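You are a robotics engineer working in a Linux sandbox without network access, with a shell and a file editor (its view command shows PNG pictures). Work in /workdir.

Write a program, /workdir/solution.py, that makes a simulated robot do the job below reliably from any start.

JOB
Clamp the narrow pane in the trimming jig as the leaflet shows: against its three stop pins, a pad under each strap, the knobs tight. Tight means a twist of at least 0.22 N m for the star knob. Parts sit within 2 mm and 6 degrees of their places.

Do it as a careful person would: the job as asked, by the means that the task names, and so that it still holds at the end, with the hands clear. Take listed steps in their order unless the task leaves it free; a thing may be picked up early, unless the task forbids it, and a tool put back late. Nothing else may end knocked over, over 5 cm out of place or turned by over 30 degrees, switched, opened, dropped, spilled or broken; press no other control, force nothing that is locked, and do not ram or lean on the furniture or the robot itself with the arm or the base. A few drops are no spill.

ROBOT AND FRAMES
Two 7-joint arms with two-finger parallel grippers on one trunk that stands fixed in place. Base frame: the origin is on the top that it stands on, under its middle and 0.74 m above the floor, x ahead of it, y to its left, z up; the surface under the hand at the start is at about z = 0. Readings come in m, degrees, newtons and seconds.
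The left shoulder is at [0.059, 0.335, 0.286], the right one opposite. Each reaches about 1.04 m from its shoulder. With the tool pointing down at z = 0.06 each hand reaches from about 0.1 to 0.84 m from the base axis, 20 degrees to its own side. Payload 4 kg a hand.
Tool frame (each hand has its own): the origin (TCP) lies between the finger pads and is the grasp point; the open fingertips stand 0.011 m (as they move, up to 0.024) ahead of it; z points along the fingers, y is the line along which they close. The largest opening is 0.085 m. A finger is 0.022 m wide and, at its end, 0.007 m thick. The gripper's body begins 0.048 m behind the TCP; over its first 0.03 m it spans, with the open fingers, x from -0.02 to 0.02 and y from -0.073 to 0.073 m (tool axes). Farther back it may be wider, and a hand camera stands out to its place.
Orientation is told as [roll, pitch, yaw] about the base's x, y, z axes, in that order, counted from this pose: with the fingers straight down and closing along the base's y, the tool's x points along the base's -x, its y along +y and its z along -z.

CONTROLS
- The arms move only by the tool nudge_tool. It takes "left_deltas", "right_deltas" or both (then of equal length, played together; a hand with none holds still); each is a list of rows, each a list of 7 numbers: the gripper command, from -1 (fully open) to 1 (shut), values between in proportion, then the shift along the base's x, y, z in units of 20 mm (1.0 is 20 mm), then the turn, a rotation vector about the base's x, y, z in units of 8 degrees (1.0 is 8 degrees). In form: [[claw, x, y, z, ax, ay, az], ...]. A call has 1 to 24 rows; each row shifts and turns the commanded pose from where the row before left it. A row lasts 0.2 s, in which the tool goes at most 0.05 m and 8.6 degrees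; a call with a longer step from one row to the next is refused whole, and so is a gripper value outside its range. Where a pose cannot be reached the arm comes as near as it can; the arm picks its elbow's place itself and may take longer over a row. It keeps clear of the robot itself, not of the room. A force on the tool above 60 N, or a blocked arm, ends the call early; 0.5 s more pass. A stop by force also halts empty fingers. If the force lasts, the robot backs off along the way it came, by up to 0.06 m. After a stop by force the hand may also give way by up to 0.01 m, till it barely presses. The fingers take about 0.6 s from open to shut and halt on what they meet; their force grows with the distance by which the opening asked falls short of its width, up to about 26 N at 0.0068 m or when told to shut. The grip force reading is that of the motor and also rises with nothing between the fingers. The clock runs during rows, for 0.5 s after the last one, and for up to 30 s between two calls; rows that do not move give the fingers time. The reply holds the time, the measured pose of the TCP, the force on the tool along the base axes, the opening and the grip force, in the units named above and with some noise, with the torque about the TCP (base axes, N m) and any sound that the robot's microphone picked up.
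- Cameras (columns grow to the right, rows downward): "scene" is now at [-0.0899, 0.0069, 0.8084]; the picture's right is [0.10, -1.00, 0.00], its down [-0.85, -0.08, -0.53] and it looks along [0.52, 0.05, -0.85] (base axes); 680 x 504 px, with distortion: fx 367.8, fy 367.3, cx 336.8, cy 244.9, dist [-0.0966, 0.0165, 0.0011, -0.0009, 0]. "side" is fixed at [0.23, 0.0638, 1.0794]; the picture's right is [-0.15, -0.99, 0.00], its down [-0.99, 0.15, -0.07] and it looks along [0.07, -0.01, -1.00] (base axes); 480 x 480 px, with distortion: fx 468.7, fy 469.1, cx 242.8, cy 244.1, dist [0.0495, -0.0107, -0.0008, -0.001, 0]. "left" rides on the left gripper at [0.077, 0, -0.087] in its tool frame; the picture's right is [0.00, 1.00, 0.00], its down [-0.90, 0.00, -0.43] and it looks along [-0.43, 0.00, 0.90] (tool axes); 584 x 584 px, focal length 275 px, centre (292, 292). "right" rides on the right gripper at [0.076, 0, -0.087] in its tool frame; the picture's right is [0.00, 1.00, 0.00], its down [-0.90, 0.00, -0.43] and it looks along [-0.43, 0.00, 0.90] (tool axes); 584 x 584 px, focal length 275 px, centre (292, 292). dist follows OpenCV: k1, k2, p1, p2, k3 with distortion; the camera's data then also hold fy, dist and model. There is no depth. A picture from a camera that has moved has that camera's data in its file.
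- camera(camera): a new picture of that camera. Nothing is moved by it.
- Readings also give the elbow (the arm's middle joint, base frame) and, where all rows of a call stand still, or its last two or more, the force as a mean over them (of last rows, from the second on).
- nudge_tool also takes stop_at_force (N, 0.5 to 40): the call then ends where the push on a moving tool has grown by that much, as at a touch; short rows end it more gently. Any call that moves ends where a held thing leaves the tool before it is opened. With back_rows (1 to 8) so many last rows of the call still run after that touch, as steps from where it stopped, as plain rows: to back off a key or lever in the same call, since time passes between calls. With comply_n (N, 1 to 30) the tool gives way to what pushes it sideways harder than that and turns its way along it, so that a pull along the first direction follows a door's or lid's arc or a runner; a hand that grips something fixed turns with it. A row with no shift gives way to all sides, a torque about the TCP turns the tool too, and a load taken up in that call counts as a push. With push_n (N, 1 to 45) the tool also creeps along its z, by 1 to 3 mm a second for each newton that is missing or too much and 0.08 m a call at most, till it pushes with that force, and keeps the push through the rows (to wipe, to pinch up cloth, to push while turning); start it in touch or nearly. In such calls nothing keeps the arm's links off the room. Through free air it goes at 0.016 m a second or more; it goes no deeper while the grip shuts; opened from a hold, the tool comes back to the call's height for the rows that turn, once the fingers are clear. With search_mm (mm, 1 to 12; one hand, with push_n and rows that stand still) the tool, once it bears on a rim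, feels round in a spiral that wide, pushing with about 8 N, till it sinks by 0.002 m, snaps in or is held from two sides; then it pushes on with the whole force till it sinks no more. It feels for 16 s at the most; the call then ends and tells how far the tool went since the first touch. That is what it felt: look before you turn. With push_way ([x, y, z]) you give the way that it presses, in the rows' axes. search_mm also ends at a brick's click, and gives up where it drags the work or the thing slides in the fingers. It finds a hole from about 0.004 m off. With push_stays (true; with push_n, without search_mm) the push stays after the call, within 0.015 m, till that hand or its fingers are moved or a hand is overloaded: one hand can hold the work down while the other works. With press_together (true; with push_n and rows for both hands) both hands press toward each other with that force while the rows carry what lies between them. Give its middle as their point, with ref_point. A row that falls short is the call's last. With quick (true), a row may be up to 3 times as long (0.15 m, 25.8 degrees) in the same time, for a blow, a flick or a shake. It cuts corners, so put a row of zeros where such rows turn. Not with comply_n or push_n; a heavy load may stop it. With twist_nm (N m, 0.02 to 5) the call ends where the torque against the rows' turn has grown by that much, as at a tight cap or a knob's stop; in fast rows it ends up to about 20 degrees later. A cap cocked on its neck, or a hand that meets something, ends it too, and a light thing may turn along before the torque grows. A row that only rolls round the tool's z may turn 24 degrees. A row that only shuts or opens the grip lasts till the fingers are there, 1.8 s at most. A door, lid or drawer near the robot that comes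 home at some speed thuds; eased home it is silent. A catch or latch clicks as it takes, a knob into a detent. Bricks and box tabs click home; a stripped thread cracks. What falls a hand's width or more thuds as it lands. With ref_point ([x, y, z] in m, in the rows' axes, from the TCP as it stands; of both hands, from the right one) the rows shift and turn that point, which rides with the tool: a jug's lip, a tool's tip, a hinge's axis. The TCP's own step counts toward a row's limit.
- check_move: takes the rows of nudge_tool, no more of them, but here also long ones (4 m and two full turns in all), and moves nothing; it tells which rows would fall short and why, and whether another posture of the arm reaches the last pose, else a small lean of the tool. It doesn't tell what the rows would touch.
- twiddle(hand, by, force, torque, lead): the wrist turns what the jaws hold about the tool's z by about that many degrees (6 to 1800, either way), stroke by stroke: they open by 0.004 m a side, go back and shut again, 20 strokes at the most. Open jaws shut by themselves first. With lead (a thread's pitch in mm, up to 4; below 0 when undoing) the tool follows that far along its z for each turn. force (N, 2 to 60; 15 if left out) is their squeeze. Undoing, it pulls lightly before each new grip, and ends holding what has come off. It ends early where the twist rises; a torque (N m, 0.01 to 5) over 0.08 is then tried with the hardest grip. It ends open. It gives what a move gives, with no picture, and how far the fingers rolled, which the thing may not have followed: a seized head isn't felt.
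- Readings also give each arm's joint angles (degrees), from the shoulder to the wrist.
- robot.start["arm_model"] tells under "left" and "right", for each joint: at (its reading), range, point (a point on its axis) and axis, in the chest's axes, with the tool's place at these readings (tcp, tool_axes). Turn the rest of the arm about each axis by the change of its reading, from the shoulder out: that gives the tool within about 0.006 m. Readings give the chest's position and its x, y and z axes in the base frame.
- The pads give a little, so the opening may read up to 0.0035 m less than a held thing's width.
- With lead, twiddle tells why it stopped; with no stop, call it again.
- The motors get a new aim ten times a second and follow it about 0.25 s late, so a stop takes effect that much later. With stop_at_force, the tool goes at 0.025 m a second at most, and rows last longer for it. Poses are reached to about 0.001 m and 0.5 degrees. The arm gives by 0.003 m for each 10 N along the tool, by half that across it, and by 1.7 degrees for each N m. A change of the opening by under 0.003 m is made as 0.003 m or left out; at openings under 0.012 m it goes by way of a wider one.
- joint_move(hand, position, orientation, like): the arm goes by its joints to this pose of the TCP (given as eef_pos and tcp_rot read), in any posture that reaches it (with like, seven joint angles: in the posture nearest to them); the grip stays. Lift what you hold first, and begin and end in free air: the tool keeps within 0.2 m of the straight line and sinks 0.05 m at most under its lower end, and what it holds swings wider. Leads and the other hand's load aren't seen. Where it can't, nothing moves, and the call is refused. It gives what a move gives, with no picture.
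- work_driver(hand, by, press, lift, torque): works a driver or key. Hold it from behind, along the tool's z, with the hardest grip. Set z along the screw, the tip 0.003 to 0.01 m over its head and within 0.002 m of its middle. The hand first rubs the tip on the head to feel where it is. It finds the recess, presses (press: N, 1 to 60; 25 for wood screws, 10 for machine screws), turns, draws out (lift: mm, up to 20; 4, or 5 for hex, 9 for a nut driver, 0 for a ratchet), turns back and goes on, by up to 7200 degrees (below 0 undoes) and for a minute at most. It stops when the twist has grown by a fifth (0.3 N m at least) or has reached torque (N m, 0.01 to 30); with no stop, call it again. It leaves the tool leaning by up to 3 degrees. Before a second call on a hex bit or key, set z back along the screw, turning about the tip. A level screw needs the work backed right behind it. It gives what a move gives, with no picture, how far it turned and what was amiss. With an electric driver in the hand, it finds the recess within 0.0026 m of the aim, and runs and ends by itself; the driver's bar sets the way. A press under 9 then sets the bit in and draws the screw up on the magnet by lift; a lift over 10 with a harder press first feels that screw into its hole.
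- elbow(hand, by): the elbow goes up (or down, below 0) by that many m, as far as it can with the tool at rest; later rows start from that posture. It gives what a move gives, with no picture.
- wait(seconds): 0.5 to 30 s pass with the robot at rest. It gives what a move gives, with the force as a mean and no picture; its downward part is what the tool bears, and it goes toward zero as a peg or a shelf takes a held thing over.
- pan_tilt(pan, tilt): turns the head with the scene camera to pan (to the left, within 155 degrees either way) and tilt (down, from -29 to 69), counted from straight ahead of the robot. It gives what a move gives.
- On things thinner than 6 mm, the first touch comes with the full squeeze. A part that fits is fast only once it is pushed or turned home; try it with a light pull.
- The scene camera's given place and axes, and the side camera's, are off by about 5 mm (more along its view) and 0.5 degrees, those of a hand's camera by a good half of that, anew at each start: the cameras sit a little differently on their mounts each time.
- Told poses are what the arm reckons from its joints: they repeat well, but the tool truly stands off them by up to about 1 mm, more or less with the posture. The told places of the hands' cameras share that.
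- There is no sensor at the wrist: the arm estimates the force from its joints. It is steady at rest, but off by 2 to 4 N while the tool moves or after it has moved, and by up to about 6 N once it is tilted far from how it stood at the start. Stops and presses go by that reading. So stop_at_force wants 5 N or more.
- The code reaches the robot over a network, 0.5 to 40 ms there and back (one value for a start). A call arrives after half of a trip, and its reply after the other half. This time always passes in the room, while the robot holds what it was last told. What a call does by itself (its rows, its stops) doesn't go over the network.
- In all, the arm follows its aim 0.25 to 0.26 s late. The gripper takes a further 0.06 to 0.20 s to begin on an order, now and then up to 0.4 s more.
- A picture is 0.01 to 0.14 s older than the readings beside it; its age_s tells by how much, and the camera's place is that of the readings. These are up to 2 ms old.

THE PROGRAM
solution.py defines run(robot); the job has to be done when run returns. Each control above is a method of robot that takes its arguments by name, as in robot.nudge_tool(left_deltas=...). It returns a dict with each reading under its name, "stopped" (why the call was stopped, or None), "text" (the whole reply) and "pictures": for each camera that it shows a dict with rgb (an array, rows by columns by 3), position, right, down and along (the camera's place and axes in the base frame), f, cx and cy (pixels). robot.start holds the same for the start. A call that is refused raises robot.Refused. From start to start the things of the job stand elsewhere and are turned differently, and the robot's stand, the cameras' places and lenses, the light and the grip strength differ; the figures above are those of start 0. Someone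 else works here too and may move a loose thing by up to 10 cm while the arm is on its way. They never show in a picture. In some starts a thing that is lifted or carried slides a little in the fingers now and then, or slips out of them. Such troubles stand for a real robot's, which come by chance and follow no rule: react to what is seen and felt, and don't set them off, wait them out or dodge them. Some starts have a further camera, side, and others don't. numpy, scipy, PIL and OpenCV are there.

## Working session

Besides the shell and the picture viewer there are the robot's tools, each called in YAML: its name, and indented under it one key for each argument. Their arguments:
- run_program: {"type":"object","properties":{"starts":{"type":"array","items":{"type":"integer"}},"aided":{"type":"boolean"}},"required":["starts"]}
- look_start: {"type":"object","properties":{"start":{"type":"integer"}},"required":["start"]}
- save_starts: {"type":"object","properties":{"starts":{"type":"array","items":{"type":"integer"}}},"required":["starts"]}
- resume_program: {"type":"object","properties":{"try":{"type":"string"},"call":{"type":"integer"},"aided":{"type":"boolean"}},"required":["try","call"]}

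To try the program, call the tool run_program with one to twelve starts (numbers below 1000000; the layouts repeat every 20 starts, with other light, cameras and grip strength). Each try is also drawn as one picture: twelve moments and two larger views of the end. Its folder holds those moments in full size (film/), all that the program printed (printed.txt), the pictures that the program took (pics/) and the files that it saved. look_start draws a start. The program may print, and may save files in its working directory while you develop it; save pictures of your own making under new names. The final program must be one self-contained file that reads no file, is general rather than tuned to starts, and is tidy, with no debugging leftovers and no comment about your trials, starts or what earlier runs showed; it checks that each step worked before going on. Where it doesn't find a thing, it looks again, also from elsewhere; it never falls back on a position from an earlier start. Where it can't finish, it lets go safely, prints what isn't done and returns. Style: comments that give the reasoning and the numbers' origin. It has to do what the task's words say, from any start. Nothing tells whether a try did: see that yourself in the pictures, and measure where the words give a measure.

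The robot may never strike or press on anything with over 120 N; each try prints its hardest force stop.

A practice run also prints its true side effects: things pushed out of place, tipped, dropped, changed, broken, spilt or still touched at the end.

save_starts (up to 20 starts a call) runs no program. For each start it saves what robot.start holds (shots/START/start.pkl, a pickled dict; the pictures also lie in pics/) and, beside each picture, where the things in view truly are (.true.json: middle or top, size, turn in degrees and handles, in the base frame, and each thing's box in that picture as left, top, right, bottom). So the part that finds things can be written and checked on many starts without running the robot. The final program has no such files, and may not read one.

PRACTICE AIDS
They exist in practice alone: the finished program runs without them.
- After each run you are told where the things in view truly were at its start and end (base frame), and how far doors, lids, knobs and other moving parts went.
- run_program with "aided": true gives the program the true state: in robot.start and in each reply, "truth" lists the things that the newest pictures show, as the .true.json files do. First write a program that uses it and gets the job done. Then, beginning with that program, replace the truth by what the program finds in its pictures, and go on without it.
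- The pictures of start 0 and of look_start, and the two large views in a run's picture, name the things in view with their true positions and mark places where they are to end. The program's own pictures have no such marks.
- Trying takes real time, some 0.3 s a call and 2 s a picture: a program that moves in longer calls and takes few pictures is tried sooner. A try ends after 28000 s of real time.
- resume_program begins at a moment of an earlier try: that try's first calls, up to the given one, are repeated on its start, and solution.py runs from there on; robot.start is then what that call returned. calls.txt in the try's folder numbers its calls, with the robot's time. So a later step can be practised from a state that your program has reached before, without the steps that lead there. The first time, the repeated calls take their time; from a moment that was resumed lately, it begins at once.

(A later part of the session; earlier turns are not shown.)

```bash
cd /workdir; cat dev/p4_arm.py dev/p5_hand.py dev/p6_world.py
```

```text
# ----------------------------------------------------------------------------
# The arm's posture.  The robot finds the exact joint angles itself; this model
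# (a ball shoulder, an elbow, a ball wrist) only chooses among postures and
# foresees the way between two of them.
# ----------------------------------------------------------------------------
LINK = 54.0  # the links' radius


def ball_angles(R, flipped):
    """The turns about z, y and z that make up rotations; there are two such sets."""
    angles = np.degrees(np.c_[np.arctan2(R[:, 1, 2], R[:, 0, 2]), np.arccos(np.clip(R[:, 2, 2], -1, 1)),
                              np.arctan2(R[:, 2, 1], -R[:, 2, 0])])
    return wrap(angles * (1, -1, 1) + (180, 0, 180)) if flipped else angles


class Arm:
    def __init__(self, model, chest):
        # With all joints at zero the arm stands straight up, its axes along z and y in turn.
        T, points, axes = np.eye(4), [], []
        for point, axis, angle in zip(1000 * np.array(model["point"]), np.array(model["axis"]), model["at"]):
            points.append(apply(T, point) + chest)
            axes.append(T[:3, :3] @ axis)
            T = T @ pose(point) @ pose(turn=-angle * unit(axis)) @ pose(-point)
        tcp = apply(T, 1000 * np.array(model["tcp"])) + chest
        self.shoulder = (points[1] + points[5]) / 2 * (1, 1, 0) + points[1] * EZ
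        self.upper, self.fore, self.hand = np.diff([points[1][2], points[3][2], points[5][2], tcp[2]])
        self.signs = np.sign([axis[1] + axis[2] for axis in axes])
        self.tool = (T[:3, :3] @ np.array(model["tool_axes"]).T).round()
        self.low, self.high = np.array(model["range"], float).T
        self.outward = np.sign(self.shoulder[1])
        self.column = rod(self.shoulder * (1, 1, 0), self.shoulder, LINK)

    def chain(self, joints):
        """Elbows, wrists and tool poses for rows of joint angles."""
        angles = np.atleast_2d(joints) * self.signs
        frames = list(itertools.accumulate((axis_turns(angles[:, k], "zy"[k % 2]) for k in range(7)), np.matmul))
        elbow = self.shoulder + self.upper * frames[2][:, :, 2]
        wrist = elbow + self.fore * frames[3][:, :, 2]
        tools = np.tile(np.eye(4), (len(angles), 1, 1))
        tools[:, :3, :3], tools[:, :3, 3] = frames[6] @ self.tool, wrist + self.hand * frames[6][:, :, 2]
        return elbow, wrist, tools

    def solve(self, T, swings, flipped=False):
        """Joint angles for a tool pose, with the elbow swung outward from straight up by swings."""
        reach = T[:3, 3] - self.hand * T[:3, 2] - self.shoulder
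        way, far = unit(reach), norm(reach)
        cos = np.clip((self.upper ** 2 + far ** 2 - self.fore ** 2) / (2 * self.upper * far), -1, 1)
        up = unit(EZ - way[2] * way)
        swings = np.radians(swings)[:, None]
        upper = cos * way + np.sqrt(1 - cos ** 2 + 1e-9) * (np.cos(swings) * up + np.sin(swings) * self.outward * np.cross(up, way))
        fore = unit(reach - self.upper * upper)
        hinge = unit(np.cross(upper, fore))
        R = np.stack([np.cross(hinge, upper), hinge, upper], -1)
        bend = np.degrees(np.arccos(np.clip((upper * fore).sum(1), -1, 1)))
        rest = (R @ axis_turns(bend, "y")).transpose(0, 2, 1) @ T[:3, :3] @ self.tool.T
        return np.c_[ball_angles(R, flipped), bend, ball_angles(rest, False)] * self.signs

    def strain(self, joints):
        """How awkward postures are: near a joint's end, stretched, twisted, or with two
        axes nearly in line, where a small move of the tool needs a large one of the joints."""
        joints = np.atleast_2d(joints)
        room = np.minimum(joints - self.low, self.high - joints)
        room[:, 3] = np.minimum(self.high[3] - joints[:, 3] + 3, joints[:, 3] - 14)
        cost = (np.maximum(1 - room / 30, 0) ** 2 * 4).sum(1)
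        cost += (np.maximum(1 - np.abs(joints[:, [1, 5]]) / 25, 0) ** 2 * (1.5, 3)).sum(1)
        cost += (np.maximum(np.abs(joints[:, [2, 4]]) - 75, 0) ** 2).sum(1) / 900
        return np.where(room.min(1) < 6, np.inf, cost)

    def links(self, joints):
        """Solids round the column under the shoulder, the upper arm and the forearm."""
        (elbow,), (wrist,), _ = self.chain(joints)
        return [self.column, rod(self.shoulder, elbow, LINK), rod(elbow, wrist, LINK)]



# ----------------------------------------------------------------------------
# One hand: moving it and gripping.
# ----------------------------------------------------------------------------
DOWN = pose(turn=(0, 180, 0))  # the tool at rest: fingers down, closing along the base's y
TOUCH = 6.0                    # N; the force reading is off by 2 to 4 N while the tool moves


class Trouble(Exception):
    """A step didn't work out; the job looks at how things stand and tries again."""


class Hand:
    def __init__(self, side, robot, readings):
        self.side, self.robot, self.readings = side, robot, readings
        self.arm = Arm(robot.start["arm_model"][side], 1000 * np.array(readings["chest position"]))
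        self.aim = self.tool           # rows count from the commanded pose, not the reached one
        self.asked = self.opening
        self.parked = None             # the arm's solids when it is out of the way
        self.mount = None              # the camera's true pose in its told frame
        self.load = self.grasp = None  # the thing held, and its pose in the tool's frame
        self.width = 0.0               # the opening at which it was gripped

    def reading(self, name):
        return np.array(self.readings[f"{self.side}_{name}"], float)

    @property
    def tool(self):
        T = pose(1000 * self.reading("eef_pos"))
        T[:3, :3] = Rotation.from_euler("xyz", self.reading("tcp_rot"), degrees=True).as_matrix() @ DOWN[:3, :3]
        return T

    @property
    def joints(self):
        return self.reading("joint angles")

    @property
    def opening(self):
        return 1000 * float(self.reading("opening"))

    def solids(self):
        tool = self.tool
        return [solid.moved(tool) for solid in hand_solids(self.opening)] + self.arm.links(self.joints)

    def load_solids(self):
        return self.load.kind.shape.placed(self.tool @ self.grasp) if self.load else []

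    def call(self, control, **arguments):
        """Use a control, keep its readings, and notice at once if the load has gone."""
        reply = getattr(self.robot, control)(**arguments)
        self.readings.update(reply)
        if reply["stopped"]: print("      stopped:", reply["stopped"][:150])  # dev
        if self.load and self.opening < self.width - 5:
            self.aim, name, self.load = self.tool, self.load.kind.name, None
            raise Trouble(f"the {name} slipped out of the {self.side} hand")
        return reply

    def move(self, target, step=20.0, still=0, **options):
        """Go straight to a pose in rows of step mm, then rest for some rows.  Returns whether
        a force stopped the move."""
        shift, turn = target[:3, 3] - self.aim[:3, 3], turn_of(target @ inv(self.aim))
        count = int(np.ceil(max(norm(shift) / step, norm(turn) / 8, 1)))
        claw = float(np.clip(1 - 2 * self.asked / OPEN, -1, 1))
        rows = [[claw, *map(float, shift / count / 20), *map(float, turn / count / 8)]] * count + [[claw] + [0.0] * 6] * still
        for first in range(0, len(rows), 24):
            stopped = self.call("nudge_tool", **{f"{self.side}_deltas": rows[first:first + 24]}, **options)["stopped"]
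            if stopped:
                self.aim = self.tool
                return True
        self.aim = self.tool if "push_n" in options else target
        # The arm gives 0.3 mm a newton at most, so a larger miss means that it fell short.
        if norm((self.tool - self.aim)[:3, 3]) > 4 + 0.3 * norm(self.reading("wrist_force")):
            self.aim = self.tool
            raise Trouble(f"the {self.side} arm fell short of {target[:3, 3].round()}")
        return False

    def shift(self, by, **options):
        return self.move(pose(by) @ self.aim, **options)

    def glide(self, target, step=12.0, **options):
        """A move that should meet nothing.  It ends at rest, so that a picture is sharp and in step."""
        if self.move(target, step, still=1, **options):
            raise Trouble(f"the {self.side} hand met something")

    def settle(self, target, point, within=0.35):
        """Bring a point (tool's frame) to where it would be at the target pose.  The joints
        move in steps of up to 1 mm, so the aim is corrected by part of what is still missing."""
        for attempt in range(5):
            miss, twist = apply(target, point) - apply(self.tool, point), turn_of(target @ inv(self.tool))
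            if norm(miss[:2]) < within and abs(miss[2]) < 1 and norm(twist) < 0.6:
                return
            about = pose(apply(self.aim, point))
            correction = pose(miss * (0.6 if attempt else 1)) @ about @ pose(turn=twist * (norm(twist) > 0.4)) @ inv(about)
            self.glide(correction @ self.aim, stop_at_force=10)

    def grip(self, opening):
        self.asked = opening
        self.move(self.aim)

    def hop(self, target, joints):
        """Go by the joints to a pose, in the posture nearest to the given one."""
        angles = Rotation.from_matrix(target[:3, :3] @ DOWN[:3, :3].T).as_euler("xyz", degrees=True)
        stopped = self.call("joint_move", hand=self.side, position=[float(v) / 1000 for v in target[:3, 3]],
                            orientation=[float(v) for v in angles], like=[float(v) for v in joints])["stopped"]
        print("      hop", self.side, target[:3, 3].round(), round(lean_of(target)), joints.round(), "off", np.abs(self.joints - joints).max().round(), self.readings["t"])  # dev
        if stopped or norm((self.tool - target)[:3, 3]) > 6:
            self.aim = self.tool
            raise Trouble(f"the {self.side} arm was stopped on its way")
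        self.aim = target


# ----------------------------------------------------------------------------
# The bench as it was last seen.
# ----------------------------------------------------------------------------
class Seat:
    """A part's place in the jig.  entry is the height over it at which the part first meets
    the jig, drop the height at which it is let go, and under are the seats that it covers."""

    def __init__(self, name, kind, place, turns, entry, drop, under=()):
        self.name, self.kind, self.pose, self.turns = name, kind, flat(*place), turns
        self.entry, self.drop, self.under = entry, drop, under
        self.thing = None    # the part that is in or near it
        self.good = False    # whether that part was last seen to sit right
        self.tight = kind is not KNOB

    def off(self, T):
        """How far a part at T (jig's frame) is out of place, as a share of what is let pass."""
        if self.kind is PANE:
            return max(PANE.shape.placed(T)[0].gap(np.c_[HOLES, [5.0] * 3]).max() - 9, 0) / 1.0
        local, period = inv(self.pose) @ T, self.kind.rests[0].period
        turn = abs(wrap(heading(local[:, 0]), period)) if period >= 180 else 0
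        # The job allows 2 mm and 6 degrees; the pictures tell within 0.4 mm and 1 degree.
        # Pins, straps and knobs are held in place by their holes once they are down.
        return max(norm(local[:2, 3]) / (1.3 if self.kind is PAD else 2), turn / 4.5)


def leaflet_steps():
    """The seats in the order of the leaflet."""
    sides = ("left", "right")
    pins = [Seat(f"{name} stop pin", PIN, (*hole, -SHANK), range(0, 360, 20), SHANK, 2.0)
            for name, hole in zip(("end", "left", "right"), HOLES)]
    pane = Seat("pane", PANE, (0, 0, 0), (0, 180), 20, 0.6)
    pads = [Seat(f"{side} pad", PAD, (0, y, GLASS), (0, 180), 0, 0.3, [pane]) for side, (_, y) in zip(sides, STUDS)]
    straps = [Seat(f"{side} strap", STRAP, (*stud, HEEL), (0,), STUD_TOP - HEEL, 1.2, [pane, pad])
              for side, stud, pad in zip(sides, STUDS, pads)]
    knobs = [Seat(f"{side} star knob", KNOB, (*stud, THREAD), range(0, 360, 30), STUD_TOP - THREAD, 0, [strap, *strap.under])
             for side, stud, strap in zip(sides, STUDS, straps)]
    return [*pins, pane, *pads, *straps, *knobs]


class Bench:
    def __init__(self, robot):
        self.robot = robot
        self.readings = dict(robot.start)
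        self.hands = [Hand(side, robot, self.readings) for side in ("left", "right")]
        self.jig = self.leaflet = None
        self.seats = leaflet_steps()
        self.clutter, self.things = [], []  # things are the loose parts

    def other(self, hand):
        return self.hands[hand is self.hands[0]]

    def surroundings(self):
        return (LEAFLET.placed(self.leaflet) if self.leaflet is not None else []) + self.clutter

    def seated(self):
        return [seat.thing for seat in self.seats if seat.thing]

    def standing(self, but=None):
        """The solids of all that stands on the bench."""
        return ((JIG.placed(self.jig) if self.jig is not None else []) + self.surroundings()
                + [solid for thing in self.things + self.seated() if thing is not but for solid in thing.solids])

    def on_jig(self, point, margin=0.0):
        return JIG.solids[0].gap(apply(inv(self.jig), point) * (1, 1, 0) - 10 * EZ) < margin

    def loose(self, kind):
        """The loose parts of a kind: first any that lies on the jig, then the surest."""
        return sorted((thing for thing in self.things if thing.kind is kind),
                      key=lambda thing: -thing.quality - thing.score - self.on_jig(thing.middle))

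    def remove(self, thing):
        self.things = [other for other in self.things if other is not thing]
        for seat in self.seats:
            if seat.thing is thing:
                seat.thing, seat.good = None, False

    def floors(self, kind, rest, point):
        """The heights on which a part may stand at a point."""
        if self.on_jig(point):
            return [PLATE] + [PLATE + GLASS for seat in self.seats if seat.kind is PANE and seat.thing]
        for block in self.loose(BLOCK):
            local = apply(inv(block.T), point) * (1, 1, 0)
            if rest is PIN.rests[0] and min(norm(local - y * EY) for y in BLOCK_HOLES) < 14:
                return [20 - SHANK]
            if not kind.grey and BLOCK.shape.solids[0].gap(local + 10 * EZ) < 0:
                return [0.0, 20.0]
        return [0.0]

    def look(self, hand=None):
        """A picture from a hand's camera, or from the head's."""
        name = hand.side if hand else "scene"
        blockers = list(TRUNK)
        for each in self.hands:
            if each is hand:
                blockers += [solid.moved(hand.tool) for solid in finger_solids(round(hand.opening)) + [PALM]]
                blockers.append(hand.arm.column)
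            else:
                blockers += each.solids()
        view = View(self.robot.camera(camera=name)["pictures"][name], blockers)
        if hand and hand.mount is not None:
            view.frame = view.told @ hand.mount
        return view

    def notice(self, view):
        """Bring the loose things that a picture takes in up to date."""
        bases = JIG.placed(self.jig)
        known = self.surroundings() + [solid for hand in self.hands for solid in hand.load_solids()]
        for kind in KINDS:
            seated = [solid for thing in self.seated() if kind.grey or thing.kind is kind for solid in thing.solids]
            taken = view.covered(view.blockers + known + seated + (bases if kind.grey else []))
            others = known + bases + [solid for thing in self.seated() for solid in thing.solids]
            found = [thing for thing in find_parts(view, kind, taken, view.covered(bases) & ~taken, others, self.floors)
                     if thing.quality > 0.5 and thing.quality + thing.score > 1.25]
            for old in self.loose(kind):
                leeway = 0.03 * (old.distance + norm(old.middle - view.eye))
                twin = min(found, key=lambda thing: norm(thing.middle - old.middle), default=None)
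                apart = norm(twin.middle - old.middle) if twin else np.inf
                if apart < leeway / 2 and old.distance < 0.6 * twin.distance:
                    found.remove(twin)  # the earlier, nearer sight of it is the better one
                elif apart < 10 + leeway or self.plainly_shows(view, old, others):
                    self.remove(old)
            self.things += found
            (bases if kind is BLOCK else known).extend(solid for thing in self.loose(kind) for solid in thing.solids)
        print("      things:", "; ".join("%s%s %s %.2f/%.2f" % (t.kind.name, "" if t.rest is t.kind.rests[0] else " " + t.rest.name.upper(), t.middle.round(), t.score, t.quality) for t in self.things))  # dev

    @staticmethod
    def plainly_shows(view, thing, others):
        """Whether a picture would have shown a thing well, if it were still there."""
        outline = apply(thing.ground, np.vstack(patch(thing.rest.half, thing.rest.height, 4)))
        sight = thing.middle - view.eye
        return norm(sight[:2]) < view.eye[2] and norm(sight) < 1.5 * thing.distance + 150 and view.sees(outline, others).mean() > 0.8

    def refit_jig(self, view):
        """The jig as a hand sees it from where it is, which takes out the arm's own error."""
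        hiding = [solid for thing in self.things + self.seated() for solid in thing.solids]
        hiding += [solid for hand in self.hands for solid in hand.load_solids()]
        T, quality = fit([view], JIG, self.jig, (1, 1, 0.3, 0, 0, 0.2), others=hiding)
        print("      jig", (T[:3, 3] - self.jig[:3, 3]).round(2), round(heading(T[:, 0]), 2), round(quality, 2))  # dev
        return T if quality > 0.25 else self.jig

    def judge(self, view):
        """Measure the seated parts that a picture shows well enough.  Returns, for each of
        their seats, whether the part was found there at all."""
        to_jig, found = self.jig @ inv(self.refit_jig(view)), {}
        view.frame = to_jig @ view.frame
        for seat in self.seats:
            if seat.thing:
                shape, T, others = seat.kind.shape, seat.thing.T, self.standing(seat.thing)
                bare, trace = Trace(view, shape, T), Trace(view, shape, T, others)
                if bare.weight.sum() < 0.7 * bare.possible or trace.weight.sum() < 0.3 * bare.possible:
                    continue
                turn = 6 * (seat.kind is not PIN)
                spread = (2, 2, 2 * (seat.kind is KNOB), 0, 0, turn)
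                T, quality = fit([view], shape, T, spread, others=others, reaches=(2, 1.2, 1))
                if quality < 0.7:
                    wider, _ = best_move(view, shape, T, plane_moves(T, (7, 0.7), (7, 0.7), (2 * turn, 1.5)), others, 1.0)
                    T, quality = max((T, quality + 0.05), fit([view], shape, wider, spread, others=others, reaches=(2, 1.2, 1)),
                                     key=lambda option: option[1])
                found[seat] = quality > 0.5
                if found[seat]:
                    seat.thing.T = T
                seat.good = found[seat] and seat.off(inv(self.jig) @ T) < 1
                print("      judge %s %s %.1f q%.2f off %.2f" % (seat.name, (inv(self.jig @ seat.pose) @ T)[:3, 3].round(1), heading((inv(self.jig) @ T)[:, 0]), quality, seat.off(inv(self.jig) @ T)), "" if seat.good else "NOT GOOD")  # dev
        return found


# ----------------------------------------------------------------------------
# Postures, and ways across the bench.
# ----------------------------------------------------------------------------
SWINGS = np.array([15.0, 5, 25, 35, 50, -5, -15, -25, -40])
CARRY = 55.0  # fingers and loads travel this high: 15 mm over a pin that stands in its block


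class Ways:
    def __init__(self, bench):
        self.bench = bench

    def room(self, hand, joints, tools, other_arm):
        """The least gap of an arm, in a row of postures, to the robot's other parts and the leaflet."""
        elbows, wrists, _ = hand.arm.chain(joints)
        shares = np.linspace(0, 1, 8)[:, None, None]
        links = np.vstack([(elbows + shares * (wrists - elbows)).reshape(-1, 3),
                           (elbows + 0.6 * shares * (hand.arm.shoulder - elbows)).reshape(-1, 3)])
        skin = np.vstack([solid.points for solid in hand_solids(min(hand.opening, 60))] + [solid.wire[::3] for solid in WRIST])
        skin = (skin @ tools[:, :3, :3].transpose(0, 2, 1) + tools[:, None, :3, 3]).reshape(-1, 3)
        low, high = np.minimum(skin.min(0), links.min(0)) - 100, np.maximum(skin.max(0), links.max(0)) + 100
        body = [solid for solid in TRUNK + other_arm if (solid.low < high).all() and (solid.high > low).all()]
        if self.bench.leaflet is not None:
            body += LEAFLET.placed(self.bench.leaflet)
        gaps = [min(solid.gap(links).min() - LINK, solid.gap(skin).min()) for solid in body]
        return min(gaps + [hand.arm.column.gap(skin).min(), links[:, 2].min() - LINK - CARRY])

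    def posture(self, hand, *targets):
        """The easiest posture at the first of some tool poses that also serves for the others,
        with the other arm parked, and its cost; (None, inf) where there is none."""
        options, other = [], self.bench.other(hand)
        for flipped in (False, True):
            sets = np.array([hand.arm.solve(T, SWINGS, flipped) for T in targets])
            cost = np.max([hand.arm.strain(joints) for joints in sets], 0) + np.abs(SWINGS - 15) / 40
            cost[np.abs(sets - sets[0]).max((0, 2)) > 60] = np.inf
            options += zip(cost, sets.transpose(1, 0, 2))
        for cost, joints in sorted(options, key=lambda option: option[0])[:4]:
            if cost < np.inf:
                room = self.room(hand, joints, np.array(targets), other.parked or other.solids())
                # The leaflet's place and the arm's model are each good to 8 mm.
                if room > 15:
                    return joints[0], cost + max(40 - room, 0) / 10
        return None, np.inf

    @staticmethod
    def hops(hand, target, joints, vias):
        """Poses and postures along straight legs, close enough that moving by the joints
        keeps near the line.  The last joint turns evenly, so it never has to pass its end."""
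        start = hand.tool
        line = [start[:3, 3], *vias, target[:3, 3]]
        tilting = angle_between(start[:3, 2], target[:3, 2]) / (len(line) - 1)
        places = [a + (b - a) * k / count for a, b in zip(line, line[1:])
                  for count in [int(max(norm(b - a) / 170, tilting / 35)) + 1] for k in range(1, count + 1)]
        hops = [(start, hand.joints)]
        for k, place in enumerate(places[:-1]):
            wish = hops[-1][1] + (joints - hops[-1][1]) / (len(places) - k)
            axis = unit(start[:3, 2] + (k + 1) / len(places) * (target[:3, 2] - start[:3, 2]))
            T = pose(place, angle_between(-EZ, axis) * unit(np.cross(-EZ, axis))) @ DOWN
            sets = np.vstack([hand.arm.solve(T, SWINGS, flipped) for flipped in (False, True)])
            sets[:, 6] = wish[6]
            cost = hand.arm.strain(sets) + np.abs(sets - wish).sum(1) / 40
            if cost.min() == np.inf:
                return None
            T[:3, :3] = hand.arm.chain(sets[cost.argmin()])[2][0, :3, :3]
            hops.append((T, sets[cost.argmin()]))
        return hops + [(target, joints)]

    def is_free(self, hand, hops):
        """Whether the hand, its load and the arm pass everything on these hops."""
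        path, tools = [], []
        for (Ta, a), (Tb, b) in zip(hops, hops[1:]):
            shares = np.linspace(0, 1, int(norm(Tb[:3, 3] - Ta[:3, 3]) / 12 + np.abs(b - a).max() / 8) + 2)[:, None]
            joints = a + shares * (b - a)
            T = hand.arm.chain(joints)[2]
            T[:, :3, 3] += (1 - shares) * (Ta[:3, 3] - T[0, :3, 3]) + shares * (Tb[:3, 3] - T[-1, :3, 3])
            path.append(joints)
            tools.append(T)
        path, tools = np.vstack(path), np.vstack(tools)
        skin = [solid.wire[::2] for solid in hand_solids(hand.opening)]
        if hand.load:
            skin += [solid.wire for solid in hand.load.kind.shape.placed(hand.grasp)]
        skin = np.vstack(skin) @ tools[:, :3, :3].transpose(0, 2, 1) + tools[:, None, :3, 3]
        # The ends are where they are; the way between may not come nearer than they do.
        if skin[..., 2].min() < min(CARRY - 5, skin[[0, -1], :, 2].min() - 2):
            return False
        low = skin[skin[..., 2] < 105]
        for solid in self.bench.standing():
            near = low[((low > solid.low - 12) & (low < solid.high + 12)).all(1)]
            if len(near) and solid.gap(near).min() < min(12, solid.gap(skin[[0, -1]]).min() - 1):
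                return False
        other_arm = self.bench.other(hand).solids()
        return self.room(hand, path, tools, other_arm) > min(30, self.room(hand, path[[0, -1]], tools[[0, -1]], other_arm) - 5)

    def travel(self, hand, target, joints):
        """Take a hand through free air to a pose, by the shortest and lowest way that is free."""
        a, b = hand.tool[:3, 3], target[:3, 3]
        level = max(a[2], b[2])
        ways = [[]] + [[(a + b) / 2 * (1, 1, 0) + z * EZ] for z in (level + 15, level + 45)]
        ways += [[np.r_[a[:2], z], np.r_[b[:2], z]] for z in (level + 15, level + 45)]
        ways += [[np.array([x, y, z])] for x in (220.0, 320, 420) for y in np.arange(-700.0, 701, 100) for z in (level + 10, level + 90)]
        ways += [[np.r_[a[:2], z], *via, np.r_[b[:2], z]] for z in (230, 350)
                 for via in [[]] + [[np.array([380, y, z])] for y in (-400, 0, 400)]]
        for vias in sorted(ways, key=lambda vias: np.linalg.norm(np.diff([a, *vias, b], axis=0), axis=1).sum() + 40 * len(vias)):
            hops = self.hops(hand, target, joints, vias)
            if hops and self.is_free(hand, hops):
                try:
                    for hop in hops[1:]:
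                        hand.hop(*hop)
                    return
                except self.bench.robot.Refused:
                    print("      REFUSED", hop[0][:3, 3].round(), hop[1].round())  # dev
                    continue  # the robot knows its body better; another way may suit it
        raise Trouble(f"the {hand.side} arm found no free way to {b.round()}")

    def go(self, hand, target, joints):
        """Travel with the other arm out of the way."""
        self.park(self.bench.other(hand))
        self.travel(hand, target, joints)

    def overhead(self, hand, place, yaws=range(0, 360, 30)):
        """The easiest of some downward poses at a place: (cost, pose, posture)."""
        options = [(np.inf, None, None)]
        for yaw in yaws:
            T = flat(*place, yaw) @ DOWN
            joints, cost = self.posture(hand, T)
            if joints is not None:
                options.append((cost + abs(joints[6] - hand.joints[6]) / 200, T, joints))
        return min(options, key=lambda option: option[0])

    def park(self, hand):
        """Out to its own side, above everything on the bench and clear of the other arm's work."""
        place = hand.arm.shoulder + (230, 330 * hand.arm.outward, 50)
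        if norm(hand.tool[:3, 3] - place) > 30:
            _, T, joints = self.overhead(hand, place)
            if joints is None:
                raise Trouble(f"the {hand.side} arm has no room to park")
            self.travel(hand, T, joints)
        hand.parked = hand.solids()
```

```bash
cd /workdir; cat dev/p7_job.py dev/p8_dev.py dev/replay.py dev/t_detect.py; grep -n "def calibrate" -A62 /tmp/dev_v1/p6_world.py
```

```text
# ----------------------------------------------------------------------------
# The job.
# ----------------------------------------------------------------------------
# How each kind is gripped when upright: the part's point between the fingers, the height of
# the fingertips over its underside, the width, and the turns about z at which it may be taken.
GRIPS = {
    PIN: ((0, 0, 25), 17.0, 18.0, range(0, 360, 30)),
    PANE: ((0, 0, 6), 2.0, 54.0, (90, 270)),
    PAD: ((0, 0, 8), 5.5, 28.0, (90, 270)),
    STRAP: ((-2, 0, 7), 2.0, 22.0, (0, 180)),
    KNOB: ((0, 0, 16), 9.0, 31.0, range(0, 360, 60)),
}
IN_HAND = (3, 0.3, 3, 0.5, 8, 0.5)


class Job:
    def __init__(self, robot):
        self.robot, self.bench = robot, Bench(robot)

    def get_ready(self):
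        bench = self.bench
        for hand in bench.hands:
            hand.move(raised(hand.aim, max(340 - hand.aim[2, 3], 0)))
        for hand in sorted(bench.hands, key=lambda hand: -abs(hand.tool[1, 3])):
            bench.park(hand)
        bench.readings.update(self.robot.pan_tilt(pan=0, tilt=62))
        view = bench.look()
        bench.jig, bench.leaflet = find_jig(view), find_leaflet(view)
        bench.clutter = find_clutter(view, bench.fixtures())
        seen = bench.jig
        for hand in bench.hands[::-1]:
            bench.calibrate(hand)
        view.frame = pose((bench.jig - seen)[:3, 3] * (1, 1, 0)) @ view.frame
        bench.leaflet = find_leaflet(view)
        bench.notice(view)
        for t in bench.things: print("   ", t.kind.name, t.rest.name, t.middle.round(), round(t.score, 2), round(t.quality, 2))

    def grasps(self, thing):
        point, tips, width, yaws = GRIPS[thing.kind]
        for yaw in yaws:
            yield inv(flat(point[0], point[1], tips + tip_reach(width), yaw) @ DOWN), width

    def plan_pick(self, thing):
        bench, options = self.bench, []
        others = bench.standing(thing)
        for grasp, width in self.grasps(thing):
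            T = thing.T @ inv(grasp)
            gap = clearance([s.moved(T) for s in hand_solids(width + 10)], others, 10)
            if gap > 1:
                for hand in bench.hands:
                    joints, cost = bench.posture(hand, raised(T, 80), T)
                    if joints is not None:
                        cost += (10 - gap) / 3 + np.abs(joints - hand.joints).sum() / 400
                        options.append((cost, len(options), hand, grasp, width, joints))
        if not options:
            raise Trouble(f"no hand can get at the {thing.kind.name}")
        return min(options)[2:]

    def pick(self, kind):
        bench = self.bench
        thing = ([t for t in bench.loose(kind) if t.rest is kind.rests[0]] + [None])[0]
        if thing is None: return None
        for _ in range(4):
            hand, grasp, width, joints = self.plan_pick(thing)
            bench.park(bench.other(hand))
            bench.travel(hand, raised(thing.T @ inv(grasp), 80), joints)
            hand.grip(OPEN)
            high = bench.look(hand)
            bench.notice(high)
            was, thing = thing, min(bench.loose(kind), key=lambda t: norm(t.middle - thing.middle))
            print("   seen", kind.name, thing.rest.name, thing.middle.round(1), round(heading(thing.T[:, 0]), 1), round(thing.quality, 2))
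            if norm(thing.middle - was.middle) < 25:
                break
        grasp = min((g for g, _ in self.grasps(thing)), key=lambda g: norm(turn_of(thing.T @ inv(g) @ inv(hand.tool))))
        hand.asked = width + 12
        hand.move(raised(thing.T @ inv(grasp), 25), still=1)
        low = bench.look(hand)
        T, quality = fit([high, low], kind.shape, thing.T, (5, 5, 2, 0, 0, 5 * (kind is not PIN)), others=bench.standing(thing))
        print("   two views", (T - thing.T)[:3, 3].round(2), round(quality, 2))
        if quality < 0.5:
            hand.move(raised(hand.aim, 55)); hand.grip(OPEN); bench.notice(bench.look(hand))
            for t in bench.things: print("   ", t.kind.name, t.rest.name, t.middle.round(), round(t.score, 2), round(t.quality, 2))
            return self.pick(kind)
        thing.T = T
        target = T @ inv(grasp)
        print("   down", hand.move(target, step=8, stop_at_force=8))
        hand.settle(target, (0, 0, 15), 0.5, 3)
        hand.grip(0)
        hand.move(hand.aim, still=1)
        print("   gripped", hand.opening, hand.reading("grip_force"), hand.force)
        bench.things.remove(thing)
        hand.load, hand.grasp = thing, inv(hand.tool) @ thing.T
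        self.check_load(hand, bench.look(hand))
        hand.shift((0, 0, CARRY + 4 - thing.T[2, 3]), step=12, still=1)
        self.check_load(hand, bench.look(hand))
        return hand

    def check_load(self, hand, view):
        tool, thing = hand.tool, hand.load
        T, quality = fit([view], thing.kind.shape, tool @ hand.grasp, IN_HAND, tool @ pose((0, 0, 18)))
        change = inv(tool) @ T @ inv(hand.grasp)
        print("      load", (apply(change, (0, 0, 18)) - (0, 0, 18)).round(2), turn_of(change).round(2), round(quality, 2), hand.opening)
        hand.grasp = inv(tool) @ T

    def bring(self, hand, seat, height, turns):
        """Carry the load to over its seat; returns the seat turned as the load will be put."""
        bench, options = self.bench, []
        others = bench.standing()
        for yaw in turns:
            goal = seat @ flat(0, 0, 0, yaw)
            T = bench.jig @ goal @ inv(hand.grasp)
            gap = clearance([s.moved(T) for s in hand_solids(hand.opening + 8)], others, 8)
            joints, cost = bench.posture(hand, raised(T, height), T)
            if gap > -1 and joints is not None:
                options.append((cost + (8 - gap) / 3 + abs(joints[6] - hand.joints[6]) / 300, yaw, goal, raised(T, height), joints))
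        _, _, goal, T, joints = min(options)
        bench.travel(hand, T, joints)
        hand.move(hand.aim, still=1)
        self.check_load(hand, bench.look(hand))
        return goal

    def line_up(self, hand, goal, height):
        bench = self.bench
        hand.move(raised(bench.jig @ goal @ inv(hand.grasp), height + 4), step=10, still=1)
        view = bench.look(hand)
        self.check_load(hand, view)
        target = bench.refit_jig(view, hand) @ goal @ inv(hand.grasp)
        hand.settle(raised(target, height), hand.grasp[:3, 3])
        return target

    def report(self, hand, target, tag):
        print("   ", tag, (apply(hand.tool, hand.grasp[:3, 3]) - apply(target, hand.grasp[:3, 3])).round(2), "F", hand.force, hand.reading("torque"), hand.opening, hand.readings["stopped"], [l for l in hand.readings["text"].split("\n") if not l.startswith(("t:", "left", "right", "chest", "head"))])

    def let_go(self, hand, seat, by=8):
        bench, thing = self.bench, hand.load
        thing.T, thing.seat = hand.tool @ hand.grasp, seat
        hand.grip(hand.opening + by)
        hand.load = None
        bench.things.append(thing)
        hand.move(raised(hand.aim, 120 - hand.aim[2, 3]), step=12)
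        hand.grip(OPEN)
        view = bench.look(hand)
        jig = bench.refit_jig(view, hand)
        T, quality = fit([view], thing.kind.shape, thing.T, (3, 3, 0.3, 0, 0, 5), others=bench.standing(thing))
        print("   seated", thing.kind.name, (inv(jig @ seat) @ T)[:3, 3].round(2), round(heading((inv(jig) @ T)[:, 0]), 1), round(quality, 2))
        thing.T = T

    def run(self):
        self.get_ready()
        for hole in HOLES:
            hand = self.pick(PIN)
            if hand is None: continue
            seat = flat(*hole, -SHANK)
            goal = self.bring(hand, seat, 52, range(0, 360, 15))
            target = self.line_up(hand, goal, SHANK + 2)
            hand.shift((0, 0, -6), step=2, stop_at_force=6); self.report(hand, target, "in")
            hand.shift((0, 0, target[2, 3] - hand.tool[2, 3] - 1.5), step=3, stop_at_force=8); self.report(hand, target, "home")
            if hand.tool[2, 3] - target[2, 3] > 3:
                hand.move(hand.aim, still=2, push_n=10, search_mm=3); self.report(hand, target, "search")
            self.let_go(hand, seat)
        hand = self.pick(PANE)
        goal = self.bring(hand, flat(2.5, -2.5), 60, (0, 180))
        target = self.line_up(hand, goal, 23)
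        hand.shift((0, 0, -22.5), step=4, stop_at_force=8); self.report(hand, target, "down")
        hand.shift((-3.2, 3.2, 0), step=1, stop_at_force=10); self.report(hand, target, "against")
        hand.shift((0, 0, -1.2), step=1); self.report(hand, target, "rest")
        self.let_go(hand, flat(0, 0))
        for _, y in STUDS:
            hand = self.pick(PAD)
            seat = flat(0, y, GLASS)
            goal = self.bring(hand, seat, 50, (0, 180))
            target = self.line_up(hand, goal, 5)
            hand.shift((0, 0, -7), step=2, stop_at_force=6); self.report(hand, target, "down")
            self.let_go(hand, seat, 6)
        for stud in STUDS:
            hand = self.pick(STRAP)
            seat = flat(*stud, HEEL)
            goal = self.bring(hand, seat, 45, (0,))
            target = self.line_up(hand, goal, STUD_TOP - HEEL + 2)
            hand.shift((0, 0, -8), step=2, stop_at_force=6); self.report(hand, target, "on")
            hand.shift((0, 0, target[2, 3] - hand.tool[2, 3] - 1.5), step=4, stop_at_force=8); self.report(hand, target, "home")
            if hand.tool[2, 3] - target[2, 3] > 3:
                hand.move(hand.aim, still=2, push_n=10, search_mm=3); self.report(hand, target, "search")
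            self.let_go(hand, seat)
        for stud in STUDS:
            hand = self.pick(KNOB)
            seat = flat(*stud, STUD_TOP)
            goal = self.bring(hand, seat, 20, range(0, 360, 30))
            target = self.line_up(hand, goal, 2)
            hand.shift((0, 0, -6), step=1, stop_at_force=6); self.report(hand, target, "on")
            for _ in range(6):
                r = hand.note(self.robot.twiddle(hand=hand.side, by=720, lead=1.25, torque=0.3)); hand.aim = hand.tool
                self.report(hand, target, "twiddle"); print(hand.joints)
                self.bench.look(hand)
            hand.asked = hand.opening
            self.let_go(hand, flat(*stud, STRAP_TOP))
        for hand in self.bench.hands:
            self.bench.park(hand)


def run(robot):
    Job(robot).run()


# ---- development only ----
import pickle, time
_run = run
class Recorder:
    def __init__(s, robot):
        s.r, s.start, s.Refused, s.log, s.last, s.n = robot, robot.start, robot.Refused, [], dict(robot.start), 0
    def __getattr__(s, name):
        def call(**kw):
            s.n += 1
            r = getattr(s.r, name)(**kw)
            s.last.update(r)
            if name == 'camera':
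                s.log.append(dict(n=s.n, cam=kw['camera'], read={k: v for k, v in s.last.items() if k not in ('pictures', 'text', 'arm_model')}))
                print('      [pic %d call %d]' % (len(s.log) - 1, s.n))
            return r
        return call
def run(robot):
    np.set_printoptions(suppress=True, linewidth=200)
    rec = Recorder(robot); t0 = time.time(); c0 = time.process_time()
    try: _run(rec)
    finally:
        pickle.dump(dict(log=rec.log, arm_model=robot.start.get('arm_model')), open('log.pkl', 'wb'))
        print('real %.0f cpu %.0f' % (time.time() - t0, time.process_time() - c0))
import pickle, json, glob, cv2, numpy as np, sys, os
exec(''.join(open(f).read() for f in sorted(glob.glob('/workdir/dev/p[1-7]_*.py'))))
exec(open('/workdir/dev/zoom.py').read())
np.set_printoptions(precision=2,suppress=True,linewidth=200)
def load(run):
    d=glob.glob(f'/workdir/runs/{run}_*')[0]
    L=pickle.load(open(d+'/log.pkl','rb'))
    fs=[f for f in sorted(glob.glob(d+'/pics/*.png'),key=lambda f:int(os.path.basename(f).split('_')[0])) if not os.path.basename(f).startswith('000_')]
    for l,f in zip(L['log'],fs): l['file']=f
    return L
def picture(l):
    p=json.load(open(l['file'][:-4]+'.json')); p['rgb']=cv2.imread(l['file'])[:,:,::-1].copy(); return p
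class Fake:
    class Refused(Exception): pass
    def __init__(s,L):
        s.L=L; s.start=dict(L['log'][0]['read'],arm_model=L['arm_model']); s.i=0
    def camera(s,camera): 
        l=s.L['log'][s.i]; return dict(pictures={camera:picture(l)})
def at(bench,i):
    bench.robot.i=i; l=bench.robot.L['log'][i]; bench.readings.update(l['read'])
    h={h.side:h for h in bench.hands}.get(l['cam'])
    return bench.look(h)
def draw(v,items,gain=1.5,sc=3,half=110,centre=None,lab=''):
    """items: (shape,T[,others])"""
    c=v.project(items[0][1][:3,3]) if centre is None else np.array(centre)
    x0,y0=int(c[0]-half),int(c[1]-half)
    big=cv2.copyMakeBorder(v.rgb,400,400,400,400,0)
    i=cv2.resize(big[y0+400:y0+400+2*half,x0+400:x0+400+2*half],None,fx=sc,fy=sc,interpolation=cv2.INTER_CUBIC)
    i=np.ascontiguousarray(np.clip(255*(np.maximum(i,0)*gain/255)**0.8,0,255).astype('u1')[:,:,::-1])
    for it in items:
        t=Trace(v,*it).match(1)
        for p,tr,o in zip(t.uv,t.trust,t.offset):
            q=(p-(x0,y0)+0.5)*sc-0.5; g=tr*np.exp(-0.5*(o/0.8)**2)
            cv2.circle(i,(int(round(q[0])),int(round(q[1]))),1,(0,int(255*g),int(255*(1-g))),-1)
    cv2.putText(i,lab,(3,14),0,0.5,(0,255,255))
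    return i
def setup(run):
    import re
    L=load(run); job=Job(Fake(L)); b=job.bench
    txt=open(glob.glob(f'/workdir/runs/{run}_*')[0]+'/printed.txt').read()
    for h in b.hands:
        m=re.search(r'cal %s \[(.*?)\] \S+ \[(.*?)\]'%h.side,txt)
        if m:
            x=np.array(m.group(1).split(),float); h.mount=pose(x[:3],x[3:6]); b.jig=flat(*np.array(m.group(2).split(),float))
    return L,job,b
import pickle, json, glob, time, sys
for f in ('p1_geom','p2_models','p3_view','p4_arm','zoom'): exec(open(f'/workdir/dev/{f}.py').read())
np.set_printoptions(precision=1,suppress=True,linewidth=200)
NAME={'stop pin':PIN,'narrow framed pane':PANE,'plywood pad':PAD,'short clamp strap':STRAP,'star knob':KNOB,'pin block':BLOCK}
def tool_of(st,h):
    T=np.eye(4); T[:3,:3]=Rotation.from_euler('xyz',st[h+'_tcp_rot'],degrees=True).as_matrix()@np.diag([-1.,1,-1]); T[:3,3]=1000*np.array(st[h+'_eef_pos']); return T
def truth(s):
    T={}
    for f in glob.glob(f'/workdir/shots/{s}/pics/*.true.json'):
        for t in json.load(open(f))['things']: T[(t['name'],tuple(t['centre']))]=t
    return list(T.values())
if __name__=='__main__':
  cams=sys.argv[1].split(',')
  for s in map(int,sys.argv[2:]):
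    st=pickle.load(open(f'/workdir/shots/{s}/start.pkl','rb')); Th=truth(s)
    arms={h:Arm(st['arm_model'][h],1000*np.array(st['chest position'])) for h in ('left','right')}
    def body(own):
        out=list(TRUNK)
        for h in arms:
            out+=arms[h].links(st[h+'_joint angles'])[:1 if h==own else 3]+[x.moved(tool_of(st,h)) for x in (finger_solids(85)+[PALM] if h==own else hand_solids(85))]
        return out
    t0=time.time(); v=View(st['pictures']['scene'],body(None)); J=find_jig(v); Lf=find_leaflet(v)
    tl=[t for t in Th if t['name']=='leaflet'][0]; TL=flat(1000*tl['centre'][0],1000*tl['centre'][1],0,tl['yaw']+90)@flat(-96.5,0)
    print('==',s,'jig',J[:3,3],round(heading(J[:,0]),1),'leaflet err',None if Lf is None else (Lf[:2,3]-TL[:2,3],round(heading(Lf[:,0])-heading(TL[:,0]),1)),'t %.1f'%(time.time()-t0), 'fk %.1f'%norm(arms['left'].chain(st['left_joint angles'])[2][0,:3,3]-tool_of(st,'left')[:3,3]))
    for cam in cams:
        t0=time.time(); v=View(st['pictures'][cam],body(cam)); known=JIG.placed(J)+LEAFLET.placed(Lf); out=[]
        for kind in KINDS:
            F=find_parts(v,kind,known if kind is not PIN else JIG.placed(J)+LEAFLET.placed(Lf),lambda k,r,m:[0])
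            tt=[t for t in Th if NAME.get(t['name']) is kind]
            for f in F:
                c=apply(f.T,(-6.5,0,0) if kind is STRAP else (0,0,17) if kind is PIN else (0,0,0))[:2]; d=[norm(c-1000*np.array(t['centre'][:2])) for t in tt]; t=tt[int(np.argmin(d))]
                dy=wrap(heading(f.T[:,0])-t['yaw']-{STRAP:90,KNOB:0}.get(kind,90),f.rest.period) if f.rest.period else 0
                out.append('%s%s(%.0f,%.0f|%.2f,%.2f)%s'%('FALSE:' if min(d)>20 else '',kind.name.split()[-1],min(d),dy,f.score,f.quality,'' if f.rest.name=='upright' else f.rest.name))
                if f.quality>0.4: known=known+f.solids
            for t in tt:
                p=1000*np.array([t['centre']])
                if v.sees(p)[0] and not any(norm(f.middle[:2]-p[0,:2])<20 for f in F) and norm((p[0]-v.eye)[:2])<1.2*v.eye[2]: out.append('MISS:'+kind.name)
        print(' ',cam,'%.1fs'%(time.time()-t0),' '.join(out))
217:    def calibrate(self, hand):
218-        """The camera sits some 3 mm and 0.3 degrees off its told place.  Seen with the wrist
219-        at four turns, the jig stays put only under the camera's true place."""
220-        self.park(self.other(hand))
221-        self.go_any_yaw(hand, apply(self.jig, (0, 0, 135)))
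222-        traces = []
223-        turns = np.array([-135, -45, 45, 135]) * (1 if hand.joints[6] < 0 else -1)
224-        for turn in turns:
225-            joints = np.r_[hand.joints[:6], turn]
226-            hand.hop(hand.aim @ pose(turn=(0, 0, (turn - hand.joints[6]) * hand.arm.signs[6])), joints)
227-            hand.move(hand.aim, still=1)
228-            view = self.look(hand)
229-            T = self.jig if traces else find_jig(view)
230-            if T is not None:
231-                T, _ = best_move(view, JIG, T, level_moves(T[:3, 3], spread_of(10, 1.5), spread_of(10, 1.5), spread_of(1, 0.5)))
232-                T, quality = fit([view], JIG, T, (5, 5, 5, 1, 1, 1), reaches=(5, 3, 2, 1.2, 1))
233-                print("      cal view", T[:3, 3].round(1), round(quality, 2))
234-                if quality > 0.5:
235-                    traces.append(Trace(view, JIG, T).match(1))
236-                    self.jig = flat(*T[:2, 3], PLATE, heading(T[:, 0]))
237-        if len(traces) < 3:
238-            raise Trouble(f"the {hand.side} camera didn't see the jig well enough")
239-
240-        def poses(x):
241-            return pose(x[:3], x[3:6]), self.jig @ flat(x[6], x[7], 0, x[8])
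242-
243-        def misfit(x):
244-            mount, jig = poses(x)
245-            return np.concatenate([t.misfit(inv(t.view.told @ mount) @ jig) for t in traces])
246-
247-        x = np.zeros(9)
248-        for scale in (20, 3, 0.5, 0.5):
249-            x = robust_step(misfit, np.concatenate([t.weight * t.trust for t in traces]), x, (4, 4, 4, 0.5, 0.5, 0.5, 9, 9, 3), scale)
250-        print("   cal", hand.side, x.round(2), np.median(np.abs(misfit(x))).round(2), poses(x)[1][:3, 3].round(2))
251-        if np.median(np.abs(misfit(x))) > 0.6:
252-            raise Trouble(f"the {hand.side} camera's views of the jig don't agree")
253-        hand.mount, self.jig = poses(x)
254-
```

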